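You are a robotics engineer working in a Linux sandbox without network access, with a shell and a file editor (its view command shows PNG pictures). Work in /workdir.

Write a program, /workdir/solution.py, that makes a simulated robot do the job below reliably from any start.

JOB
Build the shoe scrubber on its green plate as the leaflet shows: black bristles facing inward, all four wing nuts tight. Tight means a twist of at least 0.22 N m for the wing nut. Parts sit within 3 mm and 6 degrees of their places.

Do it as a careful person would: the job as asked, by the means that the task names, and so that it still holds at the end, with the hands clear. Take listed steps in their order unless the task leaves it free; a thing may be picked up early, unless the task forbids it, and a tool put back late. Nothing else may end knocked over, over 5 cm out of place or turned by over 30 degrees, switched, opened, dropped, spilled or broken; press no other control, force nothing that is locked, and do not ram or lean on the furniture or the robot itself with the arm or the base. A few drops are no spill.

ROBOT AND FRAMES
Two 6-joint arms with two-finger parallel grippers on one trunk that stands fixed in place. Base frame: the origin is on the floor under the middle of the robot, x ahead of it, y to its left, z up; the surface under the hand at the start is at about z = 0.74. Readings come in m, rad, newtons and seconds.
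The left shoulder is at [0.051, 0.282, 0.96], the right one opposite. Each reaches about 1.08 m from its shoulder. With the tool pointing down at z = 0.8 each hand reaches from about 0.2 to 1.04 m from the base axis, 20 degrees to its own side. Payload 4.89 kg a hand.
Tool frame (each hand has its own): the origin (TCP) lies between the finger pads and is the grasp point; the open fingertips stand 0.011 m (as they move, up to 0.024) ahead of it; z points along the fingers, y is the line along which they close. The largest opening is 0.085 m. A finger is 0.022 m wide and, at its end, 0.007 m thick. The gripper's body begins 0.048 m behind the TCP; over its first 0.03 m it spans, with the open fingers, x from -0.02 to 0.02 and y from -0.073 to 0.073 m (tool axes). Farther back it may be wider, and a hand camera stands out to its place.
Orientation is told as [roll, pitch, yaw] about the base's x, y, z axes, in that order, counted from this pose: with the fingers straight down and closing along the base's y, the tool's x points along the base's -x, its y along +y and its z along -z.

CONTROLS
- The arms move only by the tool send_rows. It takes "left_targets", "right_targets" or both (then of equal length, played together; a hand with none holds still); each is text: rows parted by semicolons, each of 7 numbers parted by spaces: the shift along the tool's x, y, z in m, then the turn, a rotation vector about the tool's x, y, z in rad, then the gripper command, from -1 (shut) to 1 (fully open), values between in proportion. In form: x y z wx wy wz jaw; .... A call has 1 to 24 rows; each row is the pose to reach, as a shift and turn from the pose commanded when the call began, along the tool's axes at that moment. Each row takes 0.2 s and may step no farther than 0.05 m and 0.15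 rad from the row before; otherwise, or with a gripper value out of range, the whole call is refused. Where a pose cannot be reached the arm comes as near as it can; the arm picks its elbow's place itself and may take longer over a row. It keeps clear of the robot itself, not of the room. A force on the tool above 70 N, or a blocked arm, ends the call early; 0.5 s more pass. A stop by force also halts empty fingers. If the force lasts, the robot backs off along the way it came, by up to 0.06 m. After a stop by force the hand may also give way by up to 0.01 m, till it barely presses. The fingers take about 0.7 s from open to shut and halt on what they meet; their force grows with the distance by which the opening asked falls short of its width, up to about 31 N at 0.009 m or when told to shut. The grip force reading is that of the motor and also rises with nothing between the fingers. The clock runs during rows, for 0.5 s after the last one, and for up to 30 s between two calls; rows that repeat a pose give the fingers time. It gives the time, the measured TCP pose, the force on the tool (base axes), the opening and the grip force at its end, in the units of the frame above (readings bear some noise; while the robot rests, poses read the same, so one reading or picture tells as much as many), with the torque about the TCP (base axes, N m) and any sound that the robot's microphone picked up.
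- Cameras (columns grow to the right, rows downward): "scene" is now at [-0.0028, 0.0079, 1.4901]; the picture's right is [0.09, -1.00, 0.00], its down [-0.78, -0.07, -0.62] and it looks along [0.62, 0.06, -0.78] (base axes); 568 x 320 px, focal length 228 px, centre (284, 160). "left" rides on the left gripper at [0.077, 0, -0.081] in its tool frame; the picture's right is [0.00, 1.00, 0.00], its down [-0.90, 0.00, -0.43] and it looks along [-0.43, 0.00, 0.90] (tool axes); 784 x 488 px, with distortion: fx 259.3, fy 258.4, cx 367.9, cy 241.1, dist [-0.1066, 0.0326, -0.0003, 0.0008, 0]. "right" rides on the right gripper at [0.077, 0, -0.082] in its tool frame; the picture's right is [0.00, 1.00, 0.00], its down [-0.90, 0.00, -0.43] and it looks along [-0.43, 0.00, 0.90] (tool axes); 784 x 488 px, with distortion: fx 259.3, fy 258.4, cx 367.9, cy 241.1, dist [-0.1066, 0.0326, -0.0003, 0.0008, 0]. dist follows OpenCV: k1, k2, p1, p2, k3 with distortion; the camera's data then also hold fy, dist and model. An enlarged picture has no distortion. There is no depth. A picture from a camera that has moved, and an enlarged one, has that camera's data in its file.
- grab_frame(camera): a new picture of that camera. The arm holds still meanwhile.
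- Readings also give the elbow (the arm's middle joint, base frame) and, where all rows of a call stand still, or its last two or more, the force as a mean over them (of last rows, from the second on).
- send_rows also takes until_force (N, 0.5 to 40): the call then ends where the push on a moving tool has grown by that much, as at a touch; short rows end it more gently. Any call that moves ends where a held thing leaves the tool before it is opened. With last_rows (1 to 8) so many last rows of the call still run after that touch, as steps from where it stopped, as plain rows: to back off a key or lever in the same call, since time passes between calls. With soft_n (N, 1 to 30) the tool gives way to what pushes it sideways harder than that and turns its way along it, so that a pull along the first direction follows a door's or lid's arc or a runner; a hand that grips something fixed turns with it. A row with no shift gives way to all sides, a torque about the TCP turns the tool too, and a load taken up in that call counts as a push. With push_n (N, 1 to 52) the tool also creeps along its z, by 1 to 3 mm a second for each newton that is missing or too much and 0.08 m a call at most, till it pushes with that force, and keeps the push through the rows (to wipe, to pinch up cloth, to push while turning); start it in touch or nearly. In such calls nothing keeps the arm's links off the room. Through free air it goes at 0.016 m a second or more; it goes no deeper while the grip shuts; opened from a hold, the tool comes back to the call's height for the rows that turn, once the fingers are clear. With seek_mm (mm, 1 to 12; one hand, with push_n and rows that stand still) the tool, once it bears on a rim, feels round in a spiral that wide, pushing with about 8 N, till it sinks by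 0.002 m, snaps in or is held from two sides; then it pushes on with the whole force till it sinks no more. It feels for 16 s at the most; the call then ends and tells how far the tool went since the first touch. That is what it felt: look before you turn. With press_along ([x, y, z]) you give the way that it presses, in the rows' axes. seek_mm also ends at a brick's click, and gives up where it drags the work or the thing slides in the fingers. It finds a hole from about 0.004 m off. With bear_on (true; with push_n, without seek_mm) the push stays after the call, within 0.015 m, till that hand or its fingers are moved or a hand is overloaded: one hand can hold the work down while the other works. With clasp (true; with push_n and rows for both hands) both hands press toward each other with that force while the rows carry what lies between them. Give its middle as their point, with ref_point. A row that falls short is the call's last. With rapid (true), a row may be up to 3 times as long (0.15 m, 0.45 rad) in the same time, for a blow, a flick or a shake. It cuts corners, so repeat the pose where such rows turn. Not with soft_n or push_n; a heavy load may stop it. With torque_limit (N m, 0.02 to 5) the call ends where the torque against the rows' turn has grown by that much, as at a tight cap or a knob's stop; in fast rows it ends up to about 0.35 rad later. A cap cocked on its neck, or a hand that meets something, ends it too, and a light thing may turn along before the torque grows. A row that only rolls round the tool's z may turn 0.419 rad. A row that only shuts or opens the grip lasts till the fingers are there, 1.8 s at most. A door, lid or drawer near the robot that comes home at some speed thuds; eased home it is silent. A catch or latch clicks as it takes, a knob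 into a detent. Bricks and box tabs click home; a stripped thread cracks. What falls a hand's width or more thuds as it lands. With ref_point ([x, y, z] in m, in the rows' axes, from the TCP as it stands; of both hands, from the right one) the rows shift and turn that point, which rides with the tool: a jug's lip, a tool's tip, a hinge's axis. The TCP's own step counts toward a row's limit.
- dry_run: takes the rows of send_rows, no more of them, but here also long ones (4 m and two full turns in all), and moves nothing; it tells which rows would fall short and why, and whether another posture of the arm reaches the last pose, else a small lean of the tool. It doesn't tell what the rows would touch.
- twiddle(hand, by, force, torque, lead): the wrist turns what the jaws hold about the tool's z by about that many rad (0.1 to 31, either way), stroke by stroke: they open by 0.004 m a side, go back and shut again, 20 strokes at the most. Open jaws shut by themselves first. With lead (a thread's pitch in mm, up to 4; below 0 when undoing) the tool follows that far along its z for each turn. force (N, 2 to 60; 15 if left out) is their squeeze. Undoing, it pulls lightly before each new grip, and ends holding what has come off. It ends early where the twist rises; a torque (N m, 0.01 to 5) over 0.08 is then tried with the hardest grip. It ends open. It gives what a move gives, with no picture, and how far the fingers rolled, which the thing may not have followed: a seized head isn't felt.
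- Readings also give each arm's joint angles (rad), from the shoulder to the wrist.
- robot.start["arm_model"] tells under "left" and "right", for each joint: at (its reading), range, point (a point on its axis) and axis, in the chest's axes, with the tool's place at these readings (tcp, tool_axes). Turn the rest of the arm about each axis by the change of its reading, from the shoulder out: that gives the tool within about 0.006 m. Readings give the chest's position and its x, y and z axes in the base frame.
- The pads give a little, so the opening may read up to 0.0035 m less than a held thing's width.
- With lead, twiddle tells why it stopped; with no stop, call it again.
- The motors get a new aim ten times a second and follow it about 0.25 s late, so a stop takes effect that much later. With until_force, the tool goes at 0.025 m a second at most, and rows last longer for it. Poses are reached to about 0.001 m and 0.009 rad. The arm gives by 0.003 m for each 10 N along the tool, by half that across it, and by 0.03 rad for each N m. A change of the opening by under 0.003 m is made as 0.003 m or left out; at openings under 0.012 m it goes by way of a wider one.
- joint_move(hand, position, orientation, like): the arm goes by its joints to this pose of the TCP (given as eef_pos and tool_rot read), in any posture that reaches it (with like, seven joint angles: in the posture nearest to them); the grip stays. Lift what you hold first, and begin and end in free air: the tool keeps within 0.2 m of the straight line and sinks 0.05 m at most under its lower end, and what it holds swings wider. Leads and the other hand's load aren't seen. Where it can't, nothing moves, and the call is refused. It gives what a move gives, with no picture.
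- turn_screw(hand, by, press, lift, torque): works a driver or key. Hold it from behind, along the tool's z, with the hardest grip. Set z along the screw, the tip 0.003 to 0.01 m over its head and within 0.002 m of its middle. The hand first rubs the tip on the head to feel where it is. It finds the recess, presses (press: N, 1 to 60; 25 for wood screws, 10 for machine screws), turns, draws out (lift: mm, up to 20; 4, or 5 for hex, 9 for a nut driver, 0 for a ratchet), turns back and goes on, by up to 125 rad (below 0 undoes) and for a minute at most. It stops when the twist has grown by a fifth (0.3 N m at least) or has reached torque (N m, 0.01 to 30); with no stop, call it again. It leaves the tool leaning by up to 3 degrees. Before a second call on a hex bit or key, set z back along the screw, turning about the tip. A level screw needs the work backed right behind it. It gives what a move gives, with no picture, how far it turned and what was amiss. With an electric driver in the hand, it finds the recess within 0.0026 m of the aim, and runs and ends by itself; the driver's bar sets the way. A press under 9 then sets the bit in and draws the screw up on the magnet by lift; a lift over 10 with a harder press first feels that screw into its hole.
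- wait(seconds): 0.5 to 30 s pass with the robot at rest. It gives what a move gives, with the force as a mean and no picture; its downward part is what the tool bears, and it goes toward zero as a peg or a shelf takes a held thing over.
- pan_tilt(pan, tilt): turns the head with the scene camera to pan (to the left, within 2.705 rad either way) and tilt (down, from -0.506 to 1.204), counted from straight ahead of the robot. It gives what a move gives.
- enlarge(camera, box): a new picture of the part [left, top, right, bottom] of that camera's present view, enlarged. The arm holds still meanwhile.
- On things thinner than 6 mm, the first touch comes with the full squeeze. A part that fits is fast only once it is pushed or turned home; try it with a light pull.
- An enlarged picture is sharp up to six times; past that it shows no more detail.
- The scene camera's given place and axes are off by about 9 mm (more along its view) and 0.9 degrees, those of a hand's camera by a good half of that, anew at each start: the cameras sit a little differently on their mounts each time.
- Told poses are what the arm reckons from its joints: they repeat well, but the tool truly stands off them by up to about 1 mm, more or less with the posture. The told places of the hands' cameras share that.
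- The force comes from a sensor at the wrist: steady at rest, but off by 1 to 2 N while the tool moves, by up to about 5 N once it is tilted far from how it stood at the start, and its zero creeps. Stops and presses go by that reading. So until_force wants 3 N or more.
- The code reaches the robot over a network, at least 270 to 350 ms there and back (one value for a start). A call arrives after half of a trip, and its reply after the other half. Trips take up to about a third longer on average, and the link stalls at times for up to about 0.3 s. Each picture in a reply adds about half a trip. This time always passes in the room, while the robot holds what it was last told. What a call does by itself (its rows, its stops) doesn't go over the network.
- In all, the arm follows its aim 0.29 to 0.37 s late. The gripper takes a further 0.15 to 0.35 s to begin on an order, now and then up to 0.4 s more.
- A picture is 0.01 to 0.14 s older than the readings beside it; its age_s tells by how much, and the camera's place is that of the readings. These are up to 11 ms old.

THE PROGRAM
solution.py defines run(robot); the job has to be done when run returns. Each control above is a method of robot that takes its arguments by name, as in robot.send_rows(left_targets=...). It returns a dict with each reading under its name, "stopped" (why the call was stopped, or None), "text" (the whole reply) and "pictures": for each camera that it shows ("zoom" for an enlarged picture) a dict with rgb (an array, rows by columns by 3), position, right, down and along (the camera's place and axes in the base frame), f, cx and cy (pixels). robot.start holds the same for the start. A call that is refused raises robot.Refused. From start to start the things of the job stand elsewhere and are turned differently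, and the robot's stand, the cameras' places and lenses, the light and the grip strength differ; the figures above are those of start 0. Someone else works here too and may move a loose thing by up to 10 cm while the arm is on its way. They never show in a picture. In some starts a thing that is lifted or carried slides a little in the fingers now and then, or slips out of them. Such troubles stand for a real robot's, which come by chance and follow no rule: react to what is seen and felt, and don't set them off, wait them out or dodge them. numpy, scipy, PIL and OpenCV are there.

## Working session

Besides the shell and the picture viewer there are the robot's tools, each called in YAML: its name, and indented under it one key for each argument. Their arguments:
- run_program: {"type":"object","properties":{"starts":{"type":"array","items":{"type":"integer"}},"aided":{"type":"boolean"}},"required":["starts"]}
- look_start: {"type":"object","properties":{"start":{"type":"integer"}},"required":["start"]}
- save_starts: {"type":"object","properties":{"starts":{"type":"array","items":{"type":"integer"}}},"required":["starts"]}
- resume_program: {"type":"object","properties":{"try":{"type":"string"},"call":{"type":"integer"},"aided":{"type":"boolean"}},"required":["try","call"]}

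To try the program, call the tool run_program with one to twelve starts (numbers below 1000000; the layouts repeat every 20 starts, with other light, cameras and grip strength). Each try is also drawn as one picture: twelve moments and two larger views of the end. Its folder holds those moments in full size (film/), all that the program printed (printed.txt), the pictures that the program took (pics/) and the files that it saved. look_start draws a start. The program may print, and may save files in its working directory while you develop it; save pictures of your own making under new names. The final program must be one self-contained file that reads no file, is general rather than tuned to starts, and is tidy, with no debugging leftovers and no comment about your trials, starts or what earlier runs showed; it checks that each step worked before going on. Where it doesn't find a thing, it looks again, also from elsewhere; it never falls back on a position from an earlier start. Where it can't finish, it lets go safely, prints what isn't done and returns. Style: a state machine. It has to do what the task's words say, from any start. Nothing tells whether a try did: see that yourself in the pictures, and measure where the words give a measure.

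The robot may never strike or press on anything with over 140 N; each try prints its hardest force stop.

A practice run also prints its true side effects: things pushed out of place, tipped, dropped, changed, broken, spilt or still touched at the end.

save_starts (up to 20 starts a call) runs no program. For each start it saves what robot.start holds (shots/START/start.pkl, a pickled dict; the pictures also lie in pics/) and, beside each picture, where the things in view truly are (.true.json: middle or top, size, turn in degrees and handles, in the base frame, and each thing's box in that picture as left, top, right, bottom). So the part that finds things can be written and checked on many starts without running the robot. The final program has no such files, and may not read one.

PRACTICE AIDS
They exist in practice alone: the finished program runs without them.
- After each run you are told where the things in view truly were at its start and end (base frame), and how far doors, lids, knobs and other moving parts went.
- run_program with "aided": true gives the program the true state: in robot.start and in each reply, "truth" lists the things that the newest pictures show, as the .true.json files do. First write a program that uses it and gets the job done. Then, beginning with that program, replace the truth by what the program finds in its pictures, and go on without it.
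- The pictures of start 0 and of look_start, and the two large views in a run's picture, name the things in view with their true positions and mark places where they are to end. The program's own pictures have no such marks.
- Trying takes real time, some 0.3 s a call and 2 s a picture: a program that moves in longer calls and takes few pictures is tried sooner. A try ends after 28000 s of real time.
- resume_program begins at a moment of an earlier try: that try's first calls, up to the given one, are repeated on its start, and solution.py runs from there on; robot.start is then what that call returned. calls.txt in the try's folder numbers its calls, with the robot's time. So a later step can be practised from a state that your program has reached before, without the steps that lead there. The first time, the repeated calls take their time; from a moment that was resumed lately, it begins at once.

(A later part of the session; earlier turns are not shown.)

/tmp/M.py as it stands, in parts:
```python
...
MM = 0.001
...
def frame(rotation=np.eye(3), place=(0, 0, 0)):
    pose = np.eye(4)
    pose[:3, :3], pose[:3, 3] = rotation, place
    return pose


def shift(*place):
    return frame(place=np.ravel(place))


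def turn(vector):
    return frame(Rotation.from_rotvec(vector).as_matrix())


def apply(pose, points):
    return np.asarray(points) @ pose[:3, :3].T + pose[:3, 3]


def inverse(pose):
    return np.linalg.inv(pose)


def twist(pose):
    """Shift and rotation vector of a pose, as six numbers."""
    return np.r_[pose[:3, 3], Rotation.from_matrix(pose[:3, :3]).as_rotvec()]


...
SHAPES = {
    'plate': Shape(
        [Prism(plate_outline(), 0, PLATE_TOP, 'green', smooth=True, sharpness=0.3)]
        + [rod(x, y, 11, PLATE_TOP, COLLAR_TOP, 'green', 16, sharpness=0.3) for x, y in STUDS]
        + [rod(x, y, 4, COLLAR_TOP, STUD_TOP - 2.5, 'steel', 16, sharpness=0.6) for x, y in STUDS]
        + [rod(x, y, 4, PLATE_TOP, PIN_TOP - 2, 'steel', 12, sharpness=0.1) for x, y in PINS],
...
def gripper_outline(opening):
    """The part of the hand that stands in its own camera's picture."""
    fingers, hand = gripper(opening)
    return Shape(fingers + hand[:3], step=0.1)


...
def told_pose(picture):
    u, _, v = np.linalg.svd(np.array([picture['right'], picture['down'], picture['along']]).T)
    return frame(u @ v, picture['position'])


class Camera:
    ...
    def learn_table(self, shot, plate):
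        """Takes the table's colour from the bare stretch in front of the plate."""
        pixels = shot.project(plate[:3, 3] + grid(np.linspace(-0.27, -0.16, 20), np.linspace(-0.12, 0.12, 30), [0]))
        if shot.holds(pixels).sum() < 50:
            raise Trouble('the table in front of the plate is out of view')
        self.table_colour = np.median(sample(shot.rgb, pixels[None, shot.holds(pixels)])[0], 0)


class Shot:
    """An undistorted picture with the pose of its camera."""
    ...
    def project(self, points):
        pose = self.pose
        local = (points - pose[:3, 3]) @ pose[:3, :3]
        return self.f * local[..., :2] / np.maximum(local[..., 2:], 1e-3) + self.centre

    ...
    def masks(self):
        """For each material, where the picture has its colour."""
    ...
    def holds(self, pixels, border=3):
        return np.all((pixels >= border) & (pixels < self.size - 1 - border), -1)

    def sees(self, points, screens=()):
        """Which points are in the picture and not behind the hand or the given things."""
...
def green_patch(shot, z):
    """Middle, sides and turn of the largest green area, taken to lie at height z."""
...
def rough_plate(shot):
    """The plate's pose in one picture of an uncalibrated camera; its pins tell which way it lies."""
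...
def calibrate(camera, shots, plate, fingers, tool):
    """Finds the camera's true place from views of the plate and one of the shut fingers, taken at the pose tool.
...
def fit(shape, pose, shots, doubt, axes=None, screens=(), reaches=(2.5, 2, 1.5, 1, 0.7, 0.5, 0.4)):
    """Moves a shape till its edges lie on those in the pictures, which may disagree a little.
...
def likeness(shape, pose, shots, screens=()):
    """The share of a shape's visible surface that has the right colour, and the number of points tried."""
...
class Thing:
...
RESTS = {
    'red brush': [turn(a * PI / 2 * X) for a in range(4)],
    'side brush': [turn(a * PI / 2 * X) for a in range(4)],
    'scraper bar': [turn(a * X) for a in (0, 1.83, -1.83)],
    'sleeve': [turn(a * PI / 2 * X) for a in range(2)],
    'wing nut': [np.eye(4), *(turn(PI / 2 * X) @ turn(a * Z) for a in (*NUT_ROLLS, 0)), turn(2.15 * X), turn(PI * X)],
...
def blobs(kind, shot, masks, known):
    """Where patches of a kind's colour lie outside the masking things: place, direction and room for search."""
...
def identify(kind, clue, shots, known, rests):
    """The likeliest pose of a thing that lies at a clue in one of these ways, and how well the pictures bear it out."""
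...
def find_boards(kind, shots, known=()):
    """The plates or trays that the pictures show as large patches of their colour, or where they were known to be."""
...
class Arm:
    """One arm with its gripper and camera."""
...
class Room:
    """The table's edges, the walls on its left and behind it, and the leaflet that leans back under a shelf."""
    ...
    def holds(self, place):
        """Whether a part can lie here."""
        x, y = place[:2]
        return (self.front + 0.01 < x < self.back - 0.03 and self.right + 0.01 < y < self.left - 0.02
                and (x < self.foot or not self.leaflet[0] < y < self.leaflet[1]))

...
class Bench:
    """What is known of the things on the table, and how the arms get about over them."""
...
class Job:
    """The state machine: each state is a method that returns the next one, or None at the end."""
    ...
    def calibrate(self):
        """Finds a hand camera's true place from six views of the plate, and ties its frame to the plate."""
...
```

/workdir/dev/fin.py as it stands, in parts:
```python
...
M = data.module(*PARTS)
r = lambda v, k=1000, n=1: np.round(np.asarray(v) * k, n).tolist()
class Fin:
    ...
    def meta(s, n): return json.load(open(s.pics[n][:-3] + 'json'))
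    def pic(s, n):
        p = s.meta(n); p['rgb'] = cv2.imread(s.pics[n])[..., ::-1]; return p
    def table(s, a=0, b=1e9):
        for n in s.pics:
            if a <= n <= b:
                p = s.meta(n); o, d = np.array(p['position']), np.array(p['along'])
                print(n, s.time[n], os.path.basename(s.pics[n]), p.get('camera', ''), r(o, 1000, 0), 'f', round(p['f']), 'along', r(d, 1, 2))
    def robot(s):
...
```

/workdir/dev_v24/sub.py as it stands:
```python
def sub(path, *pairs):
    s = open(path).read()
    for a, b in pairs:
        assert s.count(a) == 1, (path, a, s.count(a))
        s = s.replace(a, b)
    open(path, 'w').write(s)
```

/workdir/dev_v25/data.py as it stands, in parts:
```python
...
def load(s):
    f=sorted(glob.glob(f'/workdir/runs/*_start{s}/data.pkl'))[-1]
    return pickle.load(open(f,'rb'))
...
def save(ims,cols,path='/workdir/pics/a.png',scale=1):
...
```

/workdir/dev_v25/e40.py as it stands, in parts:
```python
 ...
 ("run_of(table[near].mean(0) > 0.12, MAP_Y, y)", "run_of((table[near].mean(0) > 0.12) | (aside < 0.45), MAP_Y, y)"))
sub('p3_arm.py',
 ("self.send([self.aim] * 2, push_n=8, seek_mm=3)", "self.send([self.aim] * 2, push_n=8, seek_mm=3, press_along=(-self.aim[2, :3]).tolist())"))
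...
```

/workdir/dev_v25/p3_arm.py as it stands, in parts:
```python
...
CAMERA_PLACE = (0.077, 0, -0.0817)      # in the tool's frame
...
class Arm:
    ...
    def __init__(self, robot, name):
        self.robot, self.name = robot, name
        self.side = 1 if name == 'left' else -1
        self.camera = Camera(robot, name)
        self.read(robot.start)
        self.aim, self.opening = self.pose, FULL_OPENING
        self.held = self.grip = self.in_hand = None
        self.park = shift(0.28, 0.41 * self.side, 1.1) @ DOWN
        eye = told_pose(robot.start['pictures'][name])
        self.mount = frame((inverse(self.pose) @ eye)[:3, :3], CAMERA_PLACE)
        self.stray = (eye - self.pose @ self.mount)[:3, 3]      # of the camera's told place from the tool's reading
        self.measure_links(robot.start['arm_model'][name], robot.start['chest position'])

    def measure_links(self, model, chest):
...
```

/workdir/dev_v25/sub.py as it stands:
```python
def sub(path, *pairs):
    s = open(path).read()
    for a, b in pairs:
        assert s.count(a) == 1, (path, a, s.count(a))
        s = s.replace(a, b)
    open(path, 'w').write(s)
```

```bash
cd /workdir/dev; python - <<'E'
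from fin import *
for s in (16,136,128,120,132,131,129):
    st=pickle.load(open('/workdir/shots/%d/start.pkl'%s,'rb'))
    class R: start=st
    out=[]
    for n in ('left','right'):
        a=M.Arm(R,n); out.append(r(a.stray))
        print(s,n,st[n+'_eef_pos'],st[n+'_tool_rot'],st['pictures'][n]['position'],st['pictures'][n]['along'], r(a.stray), r(M.twist(M.inverse(a.pose)@M.told_pose(st['pictures'][n]))))
tool=M.frame(M.Rotation.from_euler('xyz',[0.002, 0.262, 0.028]).as_matrix(),[0.4259, -0.3443, 0.7712])@M.DOWN
p=json.load(open('/workdir/runs/032_start136/pics/593_right.json'))
print('533:', r(M.twist(M.inverse(tool)@M.told_pose(p))), r((M.told_pose(p)-tool@M.shift(M.CAMERA_PLACE))[:3,3]))
E
```

```text
16 left [0.6241, 0.3449, 1.0797] [0.0, 0.0, 0.0] [0.5473 0.3442 1.1621] [ 0.4299 -0.0016 -0.9029] [0.2, -0.7, 0.7] [76.8, -0.7, -82.4, -347.4, -349.7, 1543.3]
16 right [0.5302, -0.1825, 1.0397] [0.0, -0.002, 0.0] [ 0.4532 -0.1812  1.1211] [ 0.4303 -0.0012 -0.9027] [0.2, 1.3, -0.1] [76.8, 1.3, -81.6, -346.6, -348.1, 1544.0]
136 left [0.6979, 0.3436, 1.0491] [0.0, 0.0, 0.0] [0.6203 0.3439 1.1315] [ 4.292e-01 -6.000e-04 -9.032e-01] [-0.6, 0.3, 0.7] [77.6, 0.3, -82.4, -347.4, -348.4, 1542.7]
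136 right [0.6346, -0.2256, 1.0325] [0.0, 0.0, 0.0] [ 0.5623 -0.226   1.1071] [ 4.300e-01  1.000e-04 -9.029e-01] [4.7, -0.4, -7.1] [72.3, -0.4, -74.6, -348.7, -348.5, 1542.8]
128 left [0.5463, 0.1259, 1.0203] [0.0, 0.0, 0.0] [0.4686 0.1263 1.1025] [ 0.4302 -0.0011 -0.9027] [-0.7, 0.4, 0.5] [77.7, 0.4, -82.2, -347.9, -349.6, 1542.9]
128 right [0.5372, -0.2851, 1.0808] [0.002, -0.002, -0.002] [ 0.4615 -0.2861  1.1619] [ 4.309e-01 -1.000e-04 -9.023e-01] [1.5, -1.0, -0.4] [75.5, -1.0, -81.3, -347.0, -348.7, 1542.6]
120 left [0.6576, 0.2835, 1.0982] [0.0, 0.0, 0.0] [0.5803 0.283  1.1808] [ 4.305e-01  6.000e-04 -9.026e-01] [-0.3, -0.5, 0.9] [77.3, -0.5, -82.6, -349.4, -348.6, 1542.1]
120 right [0.5408, -0.1486, 1.0466] [0.0, 0.0, -0.003] [ 0.4656 -0.1478  1.128 ] [ 0.4309 -0.0016 -0.9024] [1.8, 0.6, -0.3] [75.2, 0.6, -81.4, -349.4, -349.4, 1543.9]
132 left [0.4957, 0.2619, 1.1104] [0.0, 0.0, 0.0] [0.4192 0.2618 1.193 ] [ 0.4317 -0.0015 -0.902 ] [0.5, -0.1, 0.9] [76.5, -0.1, -82.6, -349.1, -351.2, 1543.2]
132 right [0.5304, -0.1818, 1.0824] [0.0, 0.001, 0.0] [ 0.4519 -0.1806  1.1637] [ 0.43   -0.0012 -0.9028] [-1.6, 1.2, -0.5] [78.6, 1.2, -81.2, -348.8, -350.1, 1544.2]
131 left [0.5803, 0.2371, 1.0605] [-0.002, 0.002, 0.002] [0.5036 0.2366 1.1417] [ 4.282e-01  2.000e-04 -9.037e-01] [0.1, -0.5, -0.7] [76.9, -0.5, -81.0, -349.7, -347.5, 1543.6]
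131 right [0.677, -0.2997, 1.0361] [-0.002, 0.0, 0.0] [ 0.601  -0.2986  1.1174] [ 4.290e-01  2.000e-04 -9.033e-01] [1.0, 0.9, -0.4] [76.0, 0.9, -81.3, -349.3, -346.1, 1542.5]
129 left [0.557, 0.2832, 1.0816] [0.002, -0.002, 0.004] [0.4802 0.2833 1.1637] [ 0.4309  0.0049 -0.9024] [0.4, 0.6, 0.6] [76.6, 0.6, -82.3, -348.9, -346.7, 1542.3]
129 right [0.5319, -0.1762, 1.0426] [0.0, 0.0, 0.0] [ 0.4561 -0.1774  1.1239] [ 0.4294  0.001  -0.9031] [1.2, -1.2, -0.4] [75.8, -1.2, -81.3, -348.8, -347.3, 1542.2]
533: [72.2, -0.6, -75.3, -347.5, -348.7, 1542.1] [3.0, -0.5, -7.5]
```

save_starts:
  starts: [1000,1001,1002,1003,1004,1005,1006,1007,1008,1009,1010,1011,1012,1013,1014,1015,1016,1017,1018,1019]

```text
shots/1000: start.pkl, pics/000_scene.true.json, pics/000_right.true.json, pics/000_left.true.json
shots/1001: start.pkl, pics/000_scene.true.json, pics/000_right.true.json, pics/000_left.true.json
shots/1002: start.pkl, pics/000_scene.true.json, pics/000_right.true.json, pics/000_left.true.json
shots/1003: start.pkl, pics/000_scene.true.json, pics/000_right.true.json, pics/000_left.true.json
shots/1004: start.pkl, pics/000_scene.true.json, pics/000_right.true.json, pics/000_left.true.json
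shots/1005: start.pkl, pics/000_scene.true.json, pics/000_right.true.json, pics/000_left.true.json
shots/1006: start.pkl, pics/000_scene.true.json, pics/000_right.true.json, pics/000_left.true.json
shots/1007: start.pkl, pics/000_scene.true.json, pics/000_right.true.json, pics/000_left.true.json
shots/1008: start.pkl, pics/000_scene.true.json, pics/000_right.true.json, pics/000_left.true.json
shots/1009: start.pkl, pics/000_scene.true.json, pics/000_right.true.json, pics/000_left.true.json
shots/1010: start.pkl, pics/000_scene.true.json, pics/000_right.true.json, pics/000_left.true.json
shots/1011: start.pkl, pics/000_scene.true.json, pics/000_right.true.json, pics/000_left.true.json
shots/1012: start.pkl, pics/000_scene.true.json, pics/000_right.true.json, pics/000_left.true.json
shots/1013: start.pkl, pics/000_scene.true.json, pics/000_right.true.json, pics/000_left.true.json
shots/1014: start.pkl, pics/000_scene.true.json, pics/000_right.true.json, pics/000_left.true.json
shots/1015: start.pkl, pics/000_scene.true.json, pics/000_right.true.json, pics/000_left.true.json
shots/1016: start.pkl, pics/000_scene.true.json, pics/000_right.true.json, pics/000_left.true.json
shots/1017: start.pkl, pics/000_scene.true.json, pics/000_right.true.json, pics/000_left.true.json
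shots/1018: start.pkl, pics/000_scene.true.json, pics/000_right.true.json, pics/000_left.true.json
shots/1019: start.pkl, pics/000_scene.true.json, pics/000_right.true.json, pics/000_left.true.json
```

```bash
cd /workdir/dev; cat > t50.py <<'E'
from fin import *
import sys
for d in sorted(glob.glob('/workdir/shots/*/start.pkl'),key=lambda f:int(f.split('/')[-2])):
    s=int(d.split('/')[-2])
    if s<int(sys.argv[1]): continue
    st=pickle.load(open(d,'rb'))
    class R: start=st
    out=[]
    for n in ('left','right'):
        a=M.Arm(R,n); t=M.twist(M.inverse(a.pose)@M.told_pose(st['pictures'][n])); out.append((r(t[:3]-M.CAMERA_PLACE), round(st['pictures'][n]['f'])))
    print(s,out)
E
python t50.py 1000
```

```text
1000 [([-0.1, -0.5, -0.3], 259), ([-0.2, 1.1, 0.2], 259)]
1001 [([-4.9, -0.2, 8.9], 259), ([0.9, 1.0, 0.4], 259)]
1002 [([0.8, -0.4, 0.3], 259), ([1.0, 0.8, 0.9], 259)]
1003 [([0.6, -0.7, -0.8], 259), ([-1.7, 0.9, 0.4], 259)]
1004 [([0.3, -0.3, -0.8], 259), ([-1.5, -0.0, 0.4], 259)]
1005 [([-0.2, 0.5, -0.2], 259), ([1.2, 0.0, 0.4], 259)]
1006 [([0.1, 1.0, -0.7], 259), ([-0.9, -1.6, 0.7], 259)]
1007 [([-0.0, -0.7, -0.7], 259), ([-0.7, 1.6, 0.5], 259)]
1008 [([0.3, -0.6, -0.7], 259), ([-1.0, 1.4, 1.0], 259)]
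1009 [([0.5, 0.4, -0.6], 259), ([-1.4, -1.1, 0.2], 259)]
1010 [([-0.5, -0.5, -0.7], 259), ([0.7, 1.2, 0.3], 259)]
1011 [([-0.9, -0.1, -0.8], 259), ([1.7, 0.3, 0.5], 259)]
1012 [([0.9, -0.3, -0.8], 259), ([-1.2, 0.7, 0.2], 259)]
1013 [([0.4, 0.5, -0.8], 259), ([-1.1, -1.4, 0.5], 259)]
1014 [([-0.8, 0.1, -0.7], 259), ([1.4, 0.1, 0.6], 259)]
1015 [([-1.2, 0.2, -1.0], 259), ([1.5, -0.3, 0.6], 259)]
1016 [([0.7, 0.2, -0.4], 259), ([-1.5, -0.8, 0.6], 259)]
1017 [([0.1, 0.8, -0.4], 259), ([0.2, -1.6, 0.4], 259)]
1018 [([-0.7, -0.2, -0.8], 259), ([1.6, 0.8, 0.6], 259)]
1019 [([-0.9, 0.4, -0.6], 259), ([1.4, -0.4, 0.3], 259)]
```

```bash
cd /workdir/dev; python - <<'E'
from sub import sub
sub('p3_arm.py',("""        self.mount = frame((inverse(self.pose) @ eye)[:3, :3], CAMERA_PLACE)
""","""        self.mount = frame((inverse(self.pose) @ eye)[:3, :3], CAMERA_PLACE)
        forward = (inverse(self.pose @ self.mount) @ eye)[2, 3]      # a camera may sit farther along its view
        self.mount = self.mount @ shift(forward * (abs(forward) > 2 * MM) * Z)
"""))
E
cat >> fin.py <<'E'
    def setup(s):
        """A job with calibrated cameras and the room, as after the first survey."""
        rb = s.robot(); job = M.Job(rb); ns = list(s.pics)
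        ns = ns[max(k for k, n in enumerate(ns) if 'scene' in s.pics[n]):]
        job.overview = M.Shot(s.pic(ns[0]), job.head)
        patch = M.green_patch(job.overview, M.TABLE + 0.01)
        job.plate = M.Thing('plate', M.shift(*patch[0], M.TABLE) @ M.turn(patch[2] * M.Z))
        job.head.learn_table(job.overview, job.plate.pose)
        k = 1
        for arm in job.arms:
            eye = M.told_pose(rb.start['pictures'][arm.name]); arm.stray = np.zeros(3)
            arm.mount = M.frame(M.twist(np.eye(4))[:3, None] * 0 + (M.inverse(M.DOWN) @ eye)[:3, :3], M.CAMERA_PLACE)
            fingers = s.shot(ns[k], arm, 0); tool = fingers.tool
            plate = M.rough_plate(s.shot(ns[k + 1], arm)); views = []
            k += 2
            while s.meta(ns[k])['position'][2] < 1.09: views.append(s.shot(ns[k], arm)); k += 1
            plate, misfit = M.calibrate(arm.camera, views, plate, fingers, tool)
            if arm is job.arms[0]:
                job.head.bias = M.shift(*(plate[:2, 3] - job.plate.pose[:2, 3]), 0)
                job.plate.pose = job.plate_start = M.frame(plate[:3, :3], (*plate[:2, 3], M.TABLE))
            arm.camera.bias = M.shift((job.plate.pose - plate)[:3, 3])
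            arm.misfit = misfit
        shots = s.survey(job, ns[k])
        for shot in shots:
            if shot.camera.table_colour is None: shot.camera.learn_table(shot, job.plate.pose)
        job.bench = M.Bench(job.arms, M.Room([*shots, job.overview], job.plate.pose), job.plate)
        s.first = ns[k]
        return job
    def shot(s, n, arm, width=0.0852):
        shot = M.Shot(s.pic(n), arm.camera)
        shot.tool = arm.camera.bias @ shot.told @ M.inverse(arm.mount)
        shot.screens = [(M.gripper_outline(round(width * 1000)), shot.tool)]
        return shot
    def surveys(s):
        ns = [n for n in s.pics if 'zoom' in s.pics[n] and s.meta(n)['position'][2] > 1.11 and s.meta(n)['f'] < 620]
        order = {n: k for k, n in enumerate(s.pics)}; groups = []
        for n in ns:
            y = s.meta(n)['position'][1]
            if groups and order[n] == order[groups[-1][-1]] + 1 and not (len(groups[-1]) > 4 and y > s.meta(groups[-1][0])['position'][1] - 0.11 and y - s.meta(groups[-1][-1])['position'][1] > 0.3): groups[-1].append(n)
            else: groups.append([n])
        return [g for g in groups if len(g) > 4]
    def survey(s, job, n):
        g = next(g for g in s.surveys() if g[-1] >= n)
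        return [s.shot(k, job.arms[int(s.meta(k)['position'][1] < job.plate.pose[1, 3])]) for k in g]
E
cat > t51.py <<'E'
from fin import *
F=Fin('031_start128'); job=F.setup()
for a in job.arms: print(r(M.twist(a.camera.fix)), r(a.camera.bias[:3,3]), r(a.misfit,1000,2), a.camera.table_colour)
G=F.surveys(); print([g[0] for g in G],[len(g) for g in G])
ims=[]
for g in G[-4:]:
    shots=F.survey(job,g[0])
    known=[job.plate,*M.find_boards('tray',shots)]
    p=np.array([.495,-.251,.747])
    for sh in shots:
        if sh.sees(p[None])[0]:
            px=sh.project(p).astype(int); c=np.s_[max(px[1]-35,0):px[1]+35,max(px[0]-35,0):px[0]+35]
            ims+= [cv2.resize(sh.rgb[c],None,fx=3,fy=3), cv2.resize(sh.masks['brass'][c]*255,None,fx=3,fy=3,interpolation=0)]
            cl=[c for c in M.blobs('wing nut',sh,known,known) if np.linalg.norm(c[0]-p)<0.04]
            print(g[0],'clues',[(r(c[0]),r(c[2])) for c in cl], [job.bench.room.holds(c[0]) for c in cl])
            for c in cl:
                pose,q=M.identify('wing nut',c,shots,known,M.RESTS['wing nut'])
                if pose is not None: print('   q',q, r(M.apply(pose,M.SHAPES['wing nut'].middle)), M.fit(M.SHAPES['wing nut'],pose,shots,(0.004,)*3+(0.1,)*3)[1], M.likeness(M.SHAPES['wing nut'],pose,shots))
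data.save(ims,6)
E
python t51.py
```

```text
[10.7, 1.1, -1.4, 6.1, -7.6, -4.7] [0.0, 0.0, -0.8] 0.29 [168.46973 184.29443 178.23486]
[-2.1, -0.8, 1.7, -11.9, -10.1, 17.9] [-2.3, 1.3, -0.0] 0.37 [134.32812 140.25488 138.25146]
[40, 478, 562, 927, 951, 974, 997, 1020, 1043, 1066, 1089, 1112, 1135, 1158, 1181, 1204, 1227, 1250, 1273, 1296, 1319, 1342, 1365, 1388, 1411, 1434, 1457, 1480, 1503, 1526] [8, 8, 8, 8, 8, 8, 8, 8, 8, 7, 8, 8, 8, 8, 8, 8, 7, 8, 8, 7, 8, 8, 7, 8, 7, 7, 8, 8, 8, 8]
1457 clues [([491.6, -248.3, 750.7], [36.7, 17.0])] [np.True_]
   q 0.47665920694621894 [495.3, -249.9, 746.0] 0.6538551475222797 (np.float64(0.7259475218658892), 343)
1457 clues [([496.4, -248.7, 750.7], [35.3, 17.1])] [np.True_]
   q 0.481083488737453 [495.3, -250.0, 746.1] 0.647663409226027 (np.float64(0.7230320699708455), 343)
1480 clues [([496.1, -247.9, 750.7], [30.2, 14.3])] [np.True_]
   q 0.38397511508926857 [493.3, -250.6, 747.3] 0.6972805144301987 (np.float64(0.5993975903614458), 332)
1480 clues [([499.8, -255.2, 750.7], [32.5, 16.1])] [np.True_]
   q 0.4135503703062617 [493.5, -250.6, 747.3] 0.6835266378016405 (np.float64(0.608433734939759), 332)
1503 clues [([492.5, -251.8, 750.7], [27.7, 13.8])] [np.True_]
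   q 0.5114759797584651 [496.2, -251.2, 746.7] 0.7355501999814745 (np.float64(0.7170542635658915), 258)
1503 clues [([495.3, -251.5, 750.7], [36.9, 17.6])] [np.True_]
   q 0.43482765538254464 [495.4, -250.9, 747.9] 0.6336737601706872 (np.float64(0.6627906976744186), 258)
1526 clues [([493.3, -252.2, 750.7], [29.5, 14.3])] [np.True_]
   q 0.4336744417422796 [493.6, -252.3, 746.2] 0.695698134044974 (np.float64(0.6263736263736264), 273)
1526 clues [([496.5, -255.5, 750.7], [35.7, 15.9])] [np.True_]
   q 0.4313503467595275 [493.6, -252.3, 746.2] 0.6847529178350554 (np.float64(0.6268115942028986), 276)
```

View /workdir/pics/a.png

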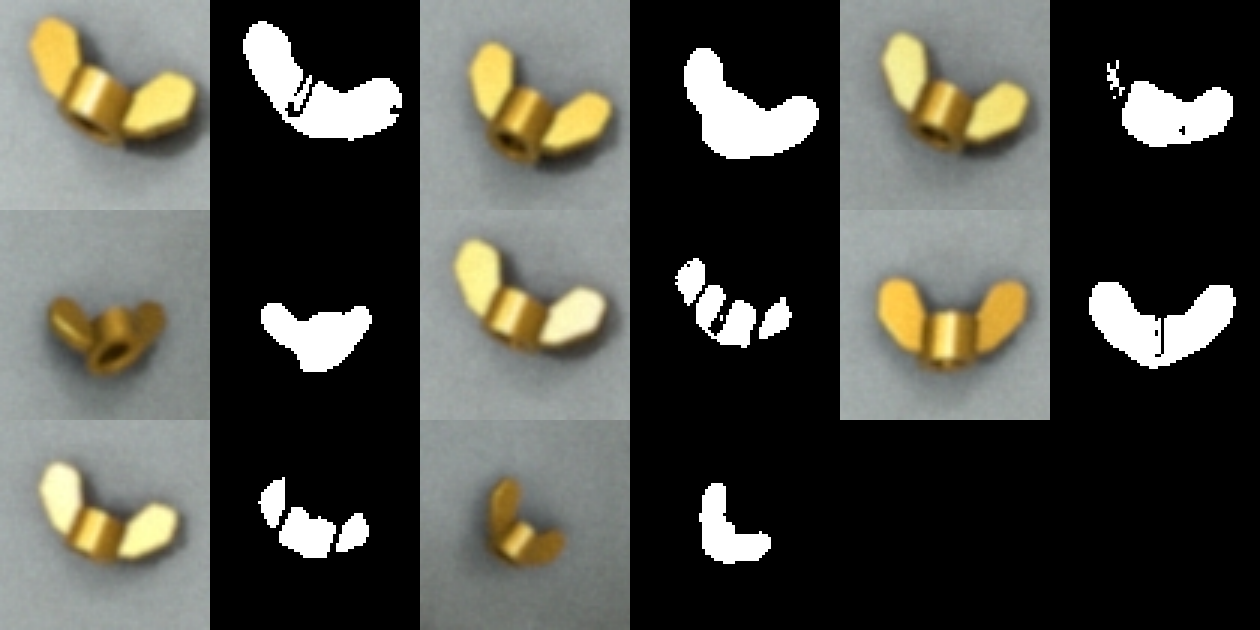

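```bash
cd /workdir/dev; python -c "
from fin import *
F=Fin('031_start128'); F.table(395,600)
F=Fin('031_start132'); print([g[0] for g in F.surveys()]); F.table(150,260)
"
```

```text
399 942.3 450_zoom.png  [580.0, 44.0, 976.0] f 246 along [0.39, 0.04, -0.92]
400 942.9 451_zoom.png  [580.0, 44.0, 976.0] f 398 along [0.39, 0.04, -0.92]
401 943.6 452_zoom.png  [580.0, 44.0, 976.0] f 1370 along [0.39, 0.04, -0.92]
408 958.7 459_zoom.png  [571.0, 0.0, 1078.0] f 653 along [0.3, 0.31, -0.9]
410 964.0 461_zoom.png  [648.0, -106.0, 1018.0] f 614 along [0.3, -0.31, -0.9]
412 968.9 463_zoom.png  [648.0, -259.0, 1018.0] f 638 along [0.3, 0.31, -0.9]
416 978.7 468_zoom.png  [646.0, -181.0, 910.0] f 328 along [0.43, -0.01, -0.9]
423 996.7 475_zoom.png  [740.0, -40.0, 973.0] f 250 along [-0.43, -0.04, -0.9]
424 997.4 476_zoom.png  [740.0, -40.0, 973.0] f 392 along [-0.43, -0.04, -0.9]
425 999.0 477_zoom.png  [740.0, -40.0, 973.0] f 1395 along [-0.43, -0.04, -0.9]
430 1007.9 482_zoom.png  [742.0, -39.0, 974.0] f 249 along [-0.42, -0.04, -0.91]
431 1008.5 483_zoom.png  [742.0, -39.0, 974.0] f 393 along [-0.42, -0.04, -0.91]
432 1009.2 484_zoom.png  [742.0, -39.0, 974.0] f 1390 along [-0.42, -0.04, -0.91]
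437 1017.7 489_zoom.png  [741.0, -39.0, 975.0] f 248 along [-0.41, -0.04, -0.91]
438 1018.3 490_zoom.png  [741.0, -39.0, 975.0] f 395 along [-0.41, -0.04, -0.91]
439 1019.8 491_zoom.png  [741.0, -39.0, 975.0] f 1382 along [-0.41, -0.04, -0.91]
444 1028.6 497_zoom.png  [740.0, -39.0, 975.0] f 248 along [-0.4, -0.04, -0.91]
445 1029.2 498_zoom.png  [740.0, -39.0, 975.0] f 396 along [-0.4, -0.04, -0.91]
446 1029.9 499_zoom.png  [740.0, -39.0, 975.0] f 1384 along [-0.4, -0.04, -0.91]
451 1038.3 504_zoom.png  [742.0, -38.0, 974.0] f 247 along [-0.41, -0.04, -0.91]
452 1039.0 505_zoom.png  [742.0, -38.0, 974.0] f 396 along [-0.41, -0.04, -0.91]
453 1039.6 506_zoom.png  [742.0, -38.0, 974.0] f 1371 along [-0.41, -0.04, -0.91]
458 1048.2 511_zoom.png  [741.0, -39.0, 976.0] f 247 along [-0.4, -0.04, -0.92]
459 1048.8 512_zoom.png  [741.0, -39.0, 976.0] f 396 along [-0.4, -0.04, -0.92]
460 1049.5 513_zoom.png  [741.0, -39.0, 976.0] f 1371 along [-0.4, -0.04, -0.92]
470 1070.5 523_zoom.png  [347.0, -34.0, 976.0] f 247 along [0.35, 0.2, -0.91]
478 1092.3 532_zoom.png  [392.0, 174.0, 1138.0] f 478 along [0.43, 0.0, -0.9]
480 1096.0 534_zoom.png  [662.0, 175.0, 1138.0] f 478 along [0.43, -0.01, -0.9]
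482 1099.3 536_zoom.png  [662.0, 416.0, 1138.0] f 478 along [0.43, -0.01, -0.9]
484 1103.0 538_zoom.png  [392.0, 415.0, 1138.0] f 479 along [0.43, 0.0, -0.9]
488 1111.0 542_zoom.png  [394.0, -165.0, 1138.0] f 458 along [0.43, -0.0, -0.9]
490 1114.6 544_zoom.png  [664.0, -166.0, 1138.0] f 462 along [0.43, -0.0, -0.9]
492 1118.0 546_zoom.png  [664.0, -405.0, 1137.0] f 458 along [0.43, -0.0, -0.9]
494 1121.6 548_zoom.png  [395.0, -408.0, 1136.0] f 464 along [0.43, 0.0, -0.9]
497 1158.8 552_zoom.png  [336.0, 80.0, 1008.0] f 789 along [0.3, -0.31, -0.9]
499 1163.6 554_zoom.png  [336.0, -74.0, 1008.0] f 525 along [0.3, 0.31, -0.9]
504 1179.1 559_zoom.png  [475.0, 44.0, 901.0] f 339 along [-0.37, -0.22, -0.9]
511 1196.5 566_zoom.png  [588.0, -53.0, 975.0] f 251 along [0.43, 0.05, -0.9]
512 1197.2 567_zoom.png  [588.0, -53.0, 975.0] f 403 along [0.43, 0.05, -0.9]
513 1197.8 568_zoom.png  [588.0, -53.0, 975.0] f 1379 along [0.43, 0.05, -0.9]
519 1210.6 574_zoom.png  [588.0, -53.0, 976.0] f 251 along [0.42, 0.05, -0.91]
520 1211.2 575_zoom.png  [588.0, -53.0, 976.0] f 406 along [0.42, 0.05, -0.91]
521 1211.9 576_zoom.png  [588.0, -53.0, 976.0] f 1372 along [0.42, 0.05, -0.91]
528 1227.2 584_zoom.png  [586.0, -155.0, 1078.0] f 639 along [0.3, 0.31, -0.9]
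533 1244.5 589_zoom.png  [479.0, -156.0, 925.0] f 1250 along [0.3, -0.31, -0.9]
536 1251.7 592_zoom.png  [478.0, -262.0, 925.0] f 1241 along [0.3, 0.31, -0.9]
545 1281.3 601_zoom.png  [429.0, -183.0, 924.0] f 1243 along [0.3, -0.31, -0.9]
548 1288.4 605_zoom.png  [429.0, -288.0, 924.0] f 1230 along [0.3, 0.3, -0.9]
553 1312.8 610_zoom.png  [530.0, -351.0, 817.0] f 1510 along [-0.3, 0.89, -0.33]
562 1334.5 619_zoom.png  [500.0, 85.0, 1138.0] f 479 along [0.43, -0.0, -0.9]
564 1337.9 621_zoom.png  [713.0, 85.0, 1126.0] f 485 along [0.56, 0.0, -0.83]
566 1341.4 623_zoom.png  [713.0, 325.0, 1126.0] f 485 along [0.56, -0.0, -0.83]
568 1344.8 625_zoom.png  [501.0, 326.0, 1137.0] f 478 along [0.44, -0.0, -0.9]
571 1352.7 628_zoom.png  [503.0, -77.0, 1137.0] f 460 along [0.43, -0.0, -0.9]
573 1356.2 631_zoom.png  [715.0, -76.0, 1125.0] f 463 along [0.56, -0.01, -0.83]
575 1359.7 633_zoom.png  [716.0, -316.0, 1125.0] f 460 along [0.56, -0.0, -0.83]
577 1363.2 635_zoom.png  [504.0, -316.0, 1137.0] f 460 along [0.43, -0.0, -0.9]
580 1399.1 638_zoom.png  [465.0, -375.0, 923.0] f 1218 along [0.3, -0.31, -0.9]
583 1406.3 641_zoom.png  [465.0, -482.0, 924.0] f 1282 along [0.3, 0.31, -0.9]
587 1420.5 645_zoom.png  [480.0, -548.0, 818.0] f 1525 along [0.29, 0.9, -0.34]
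594 1440.4 653_zoom.png  [427.0, -48.0, 998.0] f 1498 along [-0.29, -0.17, -0.94]
[41, 178, 617, 775, 799]
153 366.7 187_zoom.png  [630.0, -51.0, 980.0] f 336 along [0.01, 0.44, -0.9]
154 367.3 188_zoom.png  [630.0, -51.0, 980.0] f 402 along [0.01, 0.44, -0.9]
155 367.8 189_zoom.png  [630.0, -51.0, 980.0] f 1420 along [0.01, 0.44, -0.9]
163 385.9 198_zoom.png  [523.0, -31.0, 1047.0] f 737 along [0.3, 0.31, -0.9]
166 395.1 201_zoom.png  [533.0, 570.0, 1003.0] f 691 along [0.3, -0.31, -0.9]
168 399.8 203_zoom.png  [533.0, 415.0, 1003.0] f 605 along [0.3, 0.31, -0.9]
178 424.1 214_zoom.png  [397.0, 220.0, 1138.0] f 464 along [0.44, -0.0, -0.9]
180 427.8 216_zoom.png  [666.0, 221.0, 1138.0] f 465 along [0.43, -0.0, -0.9]
182 431.1 219_zoom.png  [666.0, 461.0, 1138.0] f 465 along [0.44, 0.0, -0.9]
184 434.5 221_zoom.png  [397.0, 460.0, 1139.0] f 468 along [0.43, -0.0, -0.9]
187 441.2 224_zoom.png  [394.0, -118.0, 1136.0] f 483 along [0.43, -0.0, -0.9]
189 444.7 226_zoom.png  [664.0, -118.0, 1136.0] f 483 along [0.43, -0.0, -0.9]
191 448.0 228_zoom.png  [665.0, -359.0, 1135.0] f 482 along [0.43, 0.0, -0.9]
193 451.4 230_zoom.png  [395.0, -359.0, 1135.0] f 480 along [0.43, 0.0, -0.9]
196 461.5 234_zoom.png  [532.0, 569.0, 1002.0] f 691 along [0.3, -0.31, -0.9]
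198 466.2 236_zoom.png  [532.0, 414.0, 1002.0] f 609 along [0.3, 0.31, -0.9]
203 480.4 241_zoom.png  [588.0, 521.0, 916.0] f 319 along [-0.13, -0.26, -0.96]
210 499.9 249_zoom.png  [456.0, 120.0, 998.0] f 271 along [0.14, -0.7, -0.7]
213 507.2 252_zoom.png  [332.0, -91.0, 1037.0] f 448 along [0.43, 0.64, -0.64]
221 528.3 261_zoom.png  [737.0, -51.0, 982.0] f 334 along [0.01, 0.43, -0.9]
222 528.8 262_zoom.png  [737.0, -51.0, 982.0] f 406 along [0.01, 0.43, -0.9]
223 529.4 263_zoom.png  [737.0, -51.0, 982.0] f 1440 along [0.01, 0.43, -0.9]
231 547.0 272_zoom.png  [688.0, -33.0, 1048.0] f 738 along [0.3, 0.31, -0.9]
236 563.5 277_zoom.png  [527.0, 388.0, 937.0] f 1242 along [0.3, -0.31, -0.9]
239 569.8 281_zoom.png  [527.0, 284.0, 937.0] f 1242 along [0.3, 0.31, -0.9]
243 576.9 285_zoom.png  [522.0, 282.0, 920.0] f 1540 along [0.31, 0.3, -0.9]
249 590.2 291_zoom.png  [531.0, 167.0, 984.0] f 996 along [0.42, -0.12, -0.9]
250 590.7 292_zoom.png  [531.0, 167.0, 984.0] f 429 along [0.42, -0.12, -0.9]
251 591.2 293_zoom.png  [531.0, 167.0, 984.0] f 1521 along [0.42, -0.12, -0.9]
259 609.2 302_zoom.png  [550.0, 86.0, 970.0] f 1384 along [0.3, 0.31, -0.9]
```

```bash
cd /workdir/dev; python -c "
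from fin import *
F=Fin('031_start132'); F.table(640,900)
F=Fin('030_start120'); print([g[0] for g in F.surveys()]); F.table(330,440)
F=Fin('031_start129'); print([g[0] for g in F.surveys()]); F.table(700,900)
"
```

```text
648 1553.2 709_zoom.png  [441.0, -104.0, 922.0] f 1218 along [0.3, -0.31, -0.9]
651 1560.0 712_zoom.png  [441.0, -210.0, 922.0] f 1506 along [0.3, 0.31, -0.9]
655 1570.1 716_zoom.png  [452.0, -220.0, 904.0] f 1519 along [0.19, 0.27, -0.94]
661 1583.9 722_zoom.png  [435.0, -37.0, 999.0] f 1260 along [0.0, -0.16, -0.99]
669 1608.0 730_zoom.png  [388.0, 28.0, 926.0] f 1256 along [0.3, -0.31, -0.9]
672 1614.8 733_zoom.png  [387.0, -78.0, 926.0] f 1193 along [0.3, 0.31, -0.9]
677 1630.8 738_zoom.png  [442.0, -63.0, 923.0] f 1475 along [-0.0, 0.49, -0.87]
684 1646.9 746_zoom.png  [320.0, 17.0, 913.0] f 1128 along [0.83, 0.26, -0.49]
692 1668.7 754_zoom.png  [387.0, 108.0, 928.0] f 1220 along [0.3, -0.31, -0.9]
695 1675.3 757_zoom.png  [387.0, 2.0, 927.0] f 1212 along [0.3, 0.31, -0.9]
699 1688.3 761_zoom.png  [438.0, 132.0, 902.0] f 1367 along [-0.0, -0.43, -0.9]
705 1701.6 767_zoom.png  [532.0, 166.0, 973.0] f 895 along [0.42, -0.12, -0.9]
706 1702.2 768_zoom.png  [532.0, 166.0, 973.0] f 411 along [0.42, -0.12, -0.9]
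707 1702.7 769_zoom.png  [532.0, 166.0, 973.0] f 1530 along [0.42, -0.12, -0.9]
768 1855.6 832_zoom.png  [549.0, 86.0, 1028.0] f 1353 along [0.31, 0.31, -0.9]
775 1868.0 839_zoom.png  [466.0, 270.0, 1138.0] f 462 along [0.43, 0.0, -0.9]
777 1871.4 841_zoom.png  [737.0, 270.0, 1138.0] f 465 along [0.43, -0.0, -0.9]
779 1874.7 843_zoom.png  [737.0, 511.0, 1138.0] f 466 along [0.43, -0.0, -0.9]
781 1878.2 845_zoom.png  [467.0, 509.0, 1138.0] f 462 along [0.43, 0.0, -0.9]
785 1887.2 849_zoom.png  [464.0, -167.0, 1136.0] f 480 along [0.43, -0.01, -0.9]
787 1890.7 851_zoom.png  [734.0, -169.0, 1136.0] f 481 along [0.43, 0.0, -0.9]
789 1893.9 853_zoom.png  [734.0, -409.0, 1135.0] f 480 along [0.43, 0.0, -0.9]
791 1897.5 855_zoom.png  [464.0, -409.0, 1136.0] f 481 along [0.43, 0.0, -0.9]
799 1933.4 864_zoom.png  [446.0, 170.0, 1139.0] f 464 along [0.43, -0.0, -0.9]
801 1937.0 866_zoom.png  [716.0, 171.0, 1139.0] f 464 along [0.43, -0.0, -0.9]
803 1940.2 868_zoom.png  [716.0, 410.0, 1139.0] f 464 along [0.43, -0.0, -0.9]
805 1943.7 870_zoom.png  [447.0, 409.0, 1138.0] f 462 along [0.43, -0.0, -0.9]
808 1951.1 873_zoom.png  [444.0, -68.0, 1136.0] f 482 along [0.43, -0.0, -0.9]
810 1954.6 875_zoom.png  [714.0, -68.0, 1137.0] f 483 along [0.43, -0.0, -0.9]
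812 1957.9 877_zoom.png  [715.0, -308.0, 1137.0] f 482 along [0.43, -0.0, -0.9]
814 1961.3 879_zoom.png  [445.0, -309.0, 1135.0] f 479 along [0.43, -0.0, -0.9]
817 1972.4 882_zoom.png  [284.0, -3.0, 926.0] f 1308 along [0.3, -0.31, -0.9]
820 1979.0 885_zoom.png  [284.0, -110.0, 927.0] f 1417 along [0.3, 0.31, -0.9]
824 1989.8 889_zoom.png  [321.0, -145.0, 891.0] f 1523 along [0.08, 0.5, -0.86]
830 2004.0 895_zoom.png  [436.0, 0.0, 994.0] f 1284 along [-0.01, -0.44, -0.9]
839 2028.3 905_zoom.png  [384.0, 29.0, 923.0] f 1384 along [0.3, -0.31, -0.9]
842 2035.1 908_zoom.png  [384.0, -78.0, 923.0] f 1274 along [0.3, 0.31, -0.9]
846 2045.7 912_zoom.png  [434.0, -101.0, 904.0] f 1530 along [0.01, 0.34, -0.94]
852 2059.2 918_zoom.png  [416.0, -76.0, 1000.0] f 1247 along [-0.0, -0.17, -0.99]
860 2083.6 926_zoom.png  [367.0, -12.0, 926.0] f 1243 along [0.3, -0.31, -0.9]
863 2090.3 929_zoom.png  [367.0, -118.0, 926.0] f 1196 along [0.3, 0.31, -0.9]
868 2106.0 934_zoom.png  [421.0, -83.0, 927.0] f 1491 along [0.0, 0.33, -0.94]
875 2123.3 941_zoom.png  [317.0, -4.0, 891.0] f 1106 along [0.9, 0.28, -0.33]
884 2146.5 951_zoom.png  [386.0, 88.0, 928.0] f 1228 along [0.3, -0.31, -0.9]
887 2153.2 954_zoom.png  [386.0, -18.0, 928.0] f 1229 along [0.3, 0.31, -0.9]
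891 2166.2 958_zoom.png  [439.0, 112.0, 901.0] f 1352 along [-0.0, -0.43, -0.9]
897 2179.9 964_zoom.png  [752.0, 218.0, 973.0] f 894 along [0.11, -0.42, -0.9]
898 2180.5 965_zoom.png  [752.0, 218.0, 973.0] f 365 along [0.11, -0.42, -0.9]
899 2181.0 966_zoom.png  [752.0, 218.0, 973.0] f 1530 along [0.11, -0.42, -0.9]
[41, 323, 377]
332 753.2 378_zoom.png  [342.0, -59.0, 1137.0] f 474 along [0.43, 0.0, -0.9]
334 756.6 380_zoom.png  [613.0, -58.0, 1137.0] f 472 along [0.43, 0.0, -0.9]
336 759.9 382_zoom.png  [613.0, -298.0, 1137.0] f 474 along [0.43, 0.0, -0.9]
338 763.3 384_zoom.png  [343.0, -298.0, 1137.0] f 474 along [0.43, 0.0, -0.9]
341 774.5 387_zoom.png  [533.0, 109.0, 1060.0] f 638 along [0.3, -0.31, -0.9]
343 779.1 389_zoom.png  [533.0, -45.0, 1061.0] f 656 along [0.3, 0.31, -0.9]
345 785.5 392_zoom.png  [596.0, -2.0, 1017.0] f 633 along [0.3, -0.31, -0.9]
347 790.1 394_zoom.png  [596.0, -155.0, 1018.0] f 666 along [0.3, 0.31, -0.9]
351 799.2 398_zoom.png  [594.0, -80.0, 910.0] f 341 along [0.43, 0.0, -0.9]
357 811.9 404_zoom.png  [536.0, 164.0, 973.0] f 250 along [0.43, -0.02, -0.9]
358 812.4 405_zoom.png  [536.0, 164.0, 973.0] f 404 along [0.43, -0.02, -0.9]
359 812.9 406_zoom.png  [536.0, 164.0, 973.0] f 1377 along [0.43, -0.02, -0.9]
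368 829.7 416_zoom.png  [534.0, 108.0, 1101.0] f 738 along [0.3, 0.31, -0.9]
370 834.4 418_zoom.png  [534.0, 274.0, 1101.0] f 666 along [0.3, -0.31, -0.9]
377 845.6 425_zoom.png  [450.0, 192.0, 1138.0] f 482 along [0.43, 0.0, -0.9]
379 848.8 427_zoom.png  [661.0, 192.0, 1126.0] f 486 along [0.56, -0.0, -0.83]
381 852.0 429_zoom.png  [660.0, 432.0, 1127.0] f 487 along [0.56, -0.0, -0.83]
383 855.2 431_zoom.png  [449.0, 432.0, 1138.0] f 482 along [0.43, 0.0, -0.9]
386 863.0 434_zoom.png  [452.0, 32.0, 1136.0] f 473 along [0.43, 0.0, -0.9]
388 866.2 436_zoom.png  [664.0, 32.0, 1126.0] f 479 along [0.56, 0.0, -0.83]
390 869.5 438_zoom.png  [664.0, -209.0, 1126.0] f 479 along [0.56, 0.0, -0.83]
392 872.7 441_zoom.png  [452.0, -208.0, 1136.0] f 471 along [0.43, -0.0, -0.9]
395 884.4 444_zoom.png  [515.0, 234.0, 1061.0] f 505 along [0.4, -0.17, -0.9]
397 888.4 446_zoom.png  [540.0, 115.0, 1062.0] f 688 along [0.3, 0.31, -0.9]
401 907.8 450_zoom.png  [399.0, -205.0, 923.0] f 1227 along [0.3, -0.31, -0.9]
404 914.5 453_zoom.png  [399.0, -310.0, 923.0] f 1340 along [0.3, 0.31, -0.9]
408 927.0 458_zoom.png  [487.0, -245.0, 922.0] f 1491 along [-0.46, -0.16, -0.87]
415 944.9 465_zoom.png  [240.0, 18.0, 912.0] f 1246 along [0.87, 0.0, -0.49]
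424 972.1 475_zoom.png  [310.0, 72.0, 927.0] f 1328 along [0.3, -0.31, -0.9]
427 978.9 478_zoom.png  [310.0, -35.0, 926.0] f 1310 along [0.3, 0.31, -0.9]
431 992.0 482_zoom.png  [361.0, 96.0, 901.0] f 1484 along [0.0, -0.43, -0.9]
437 1005.9 488_zoom.png  [620.0, 206.0, 973.0] f 1027 along [0.43, -0.02, -0.9]
438 1006.4 489_zoom.png  [620.0, 206.0, 973.0] f 416 along [0.43, -0.02, -0.9]
439 1006.9 490_zoom.png  [620.0, 206.0, 973.0] f 1532 along [0.43, -0.02, -0.9]
[40, 737, 786]
703 1740.6 763_zoom.png  [587.0, -189.0, 901.0] f 1434 along [-0.11, -0.41, -0.9]
709 1754.9 769_zoom.png  [751.0, 168.0, 975.0] f 966 along [0.41, -0.12, -0.9]
710 1755.5 770_zoom.png  [751.0, 168.0, 975.0] f 358 along [0.41, -0.12, -0.9]
711 1756.7 771_zoom.png  [751.0, 168.0, 975.0] f 1536 along [0.41, -0.12, -0.9]
737 1807.5 798_zoom.png  [431.0, 242.0, 1136.0] f 464 along [0.43, -0.0, -0.9]
739 1811.0 800_zoom.png  [701.0, 241.0, 1137.0] f 472 along [0.43, -0.0, -0.9]
741 1814.3 802_zoom.png  [702.0, 480.0, 1138.0] f 474 along [0.43, 0.01, -0.9]
743 1817.8 804_zoom.png  [431.0, 481.0, 1137.0] f 465 along [0.43, 0.0, -0.9]
746 1825.0 807_zoom.png  [433.0, -101.0, 1137.0] f 468 along [0.43, 0.0, -0.9]
748 1828.6 809_zoom.png  [703.0, -101.0, 1137.0] f 468 along [0.43, 0.0, -0.9]
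750 1831.9 811_zoom.png  [703.0, -341.0, 1136.0] f 466 along [0.43, 0.0, -0.9]
752 1835.4 813_zoom.png  [433.0, -340.0, 1136.0] f 466 along [0.43, 0.0, -0.9]
755 1866.9 816_zoom.png  [782.0, 264.0, 972.0] f 1536 along [0.3, -0.31, -0.9]
758 1873.8 819_zoom.png  [796.0, 143.0, 926.0] f 1193 along [0.3, 0.31, -0.9]
762 1884.8 823_zoom.png  [843.0, 142.0, 922.0] f 1513 along [0.01, 0.18, -0.98]
768 1900.0 830_zoom.png  [429.0, 60.0, 995.0] f 1352 along [0.17, -0.05, -0.98]
776 1919.3 838_zoom.png  [428.0, 99.0, 927.0] f 1243 along [0.3, -0.31, -0.9]
779 1926.2 841_zoom.png  [426.0, -8.0, 926.0] f 1282 along [0.3, 0.31, -0.9]
786 1946.5 848_zoom.png  [542.0, 149.0, 1137.0] f 473 along [0.43, -0.0, -0.9]
788 1949.7 850_zoom.png  [753.0, 148.0, 1125.0] f 475 along [0.56, 0.0, -0.83]
790 1953.0 852_zoom.png  [753.0, 388.0, 1126.0] f 477 along [0.56, 0.0, -0.83]
792 1956.3 854_zoom.png  [542.0, 387.0, 1138.0] f 471 along [0.43, 0.0, -0.9]
795 1964.7 857_zoom.png  [543.0, -14.0, 1136.0] f 465 along [0.43, 0.0, -0.9]
797 1967.9 859_zoom.png  [698.0, -14.0, 1105.0] f 458 along [0.68, 0.0, -0.73]
799 1971.2 861_zoom.png  [753.0, -254.0, 1126.0] f 467 along [0.56, 0.0, -0.83]
801 1974.5 863_zoom.png  [543.0, -254.0, 1138.0] f 468 along [0.43, -0.0, -0.9]
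805 1989.0 867_zoom.png  [446.0, 94.0, 926.0] f 1181 along [0.3, -0.31, -0.9]
808 1995.2 870_zoom.png  [428.0, 12.0, 926.0] f 1056 along [0.4, 0.17, -0.9]
812 2005.7 875_zoom.png  [424.0, 63.0, 900.0] f 1432 along [0.41, -0.13, -0.9]
818 2019.6 881_zoom.png  [757.0, 113.0, 972.0] f 980 along [0.38, 0.2, -0.9]
819 2020.1 882_zoom.png  [757.0, 113.0, 972.0] f 264 along [0.38, 0.2, -0.9]
820 2021.5 883_zoom.png  [757.0, 113.0, 972.0] f 1538 along [0.38, 0.2, -0.9]
881 2168.6 945_zoom.png  [767.0, 88.0, 1027.0] f 1435 along [0.3, 0.31, -0.9]
```

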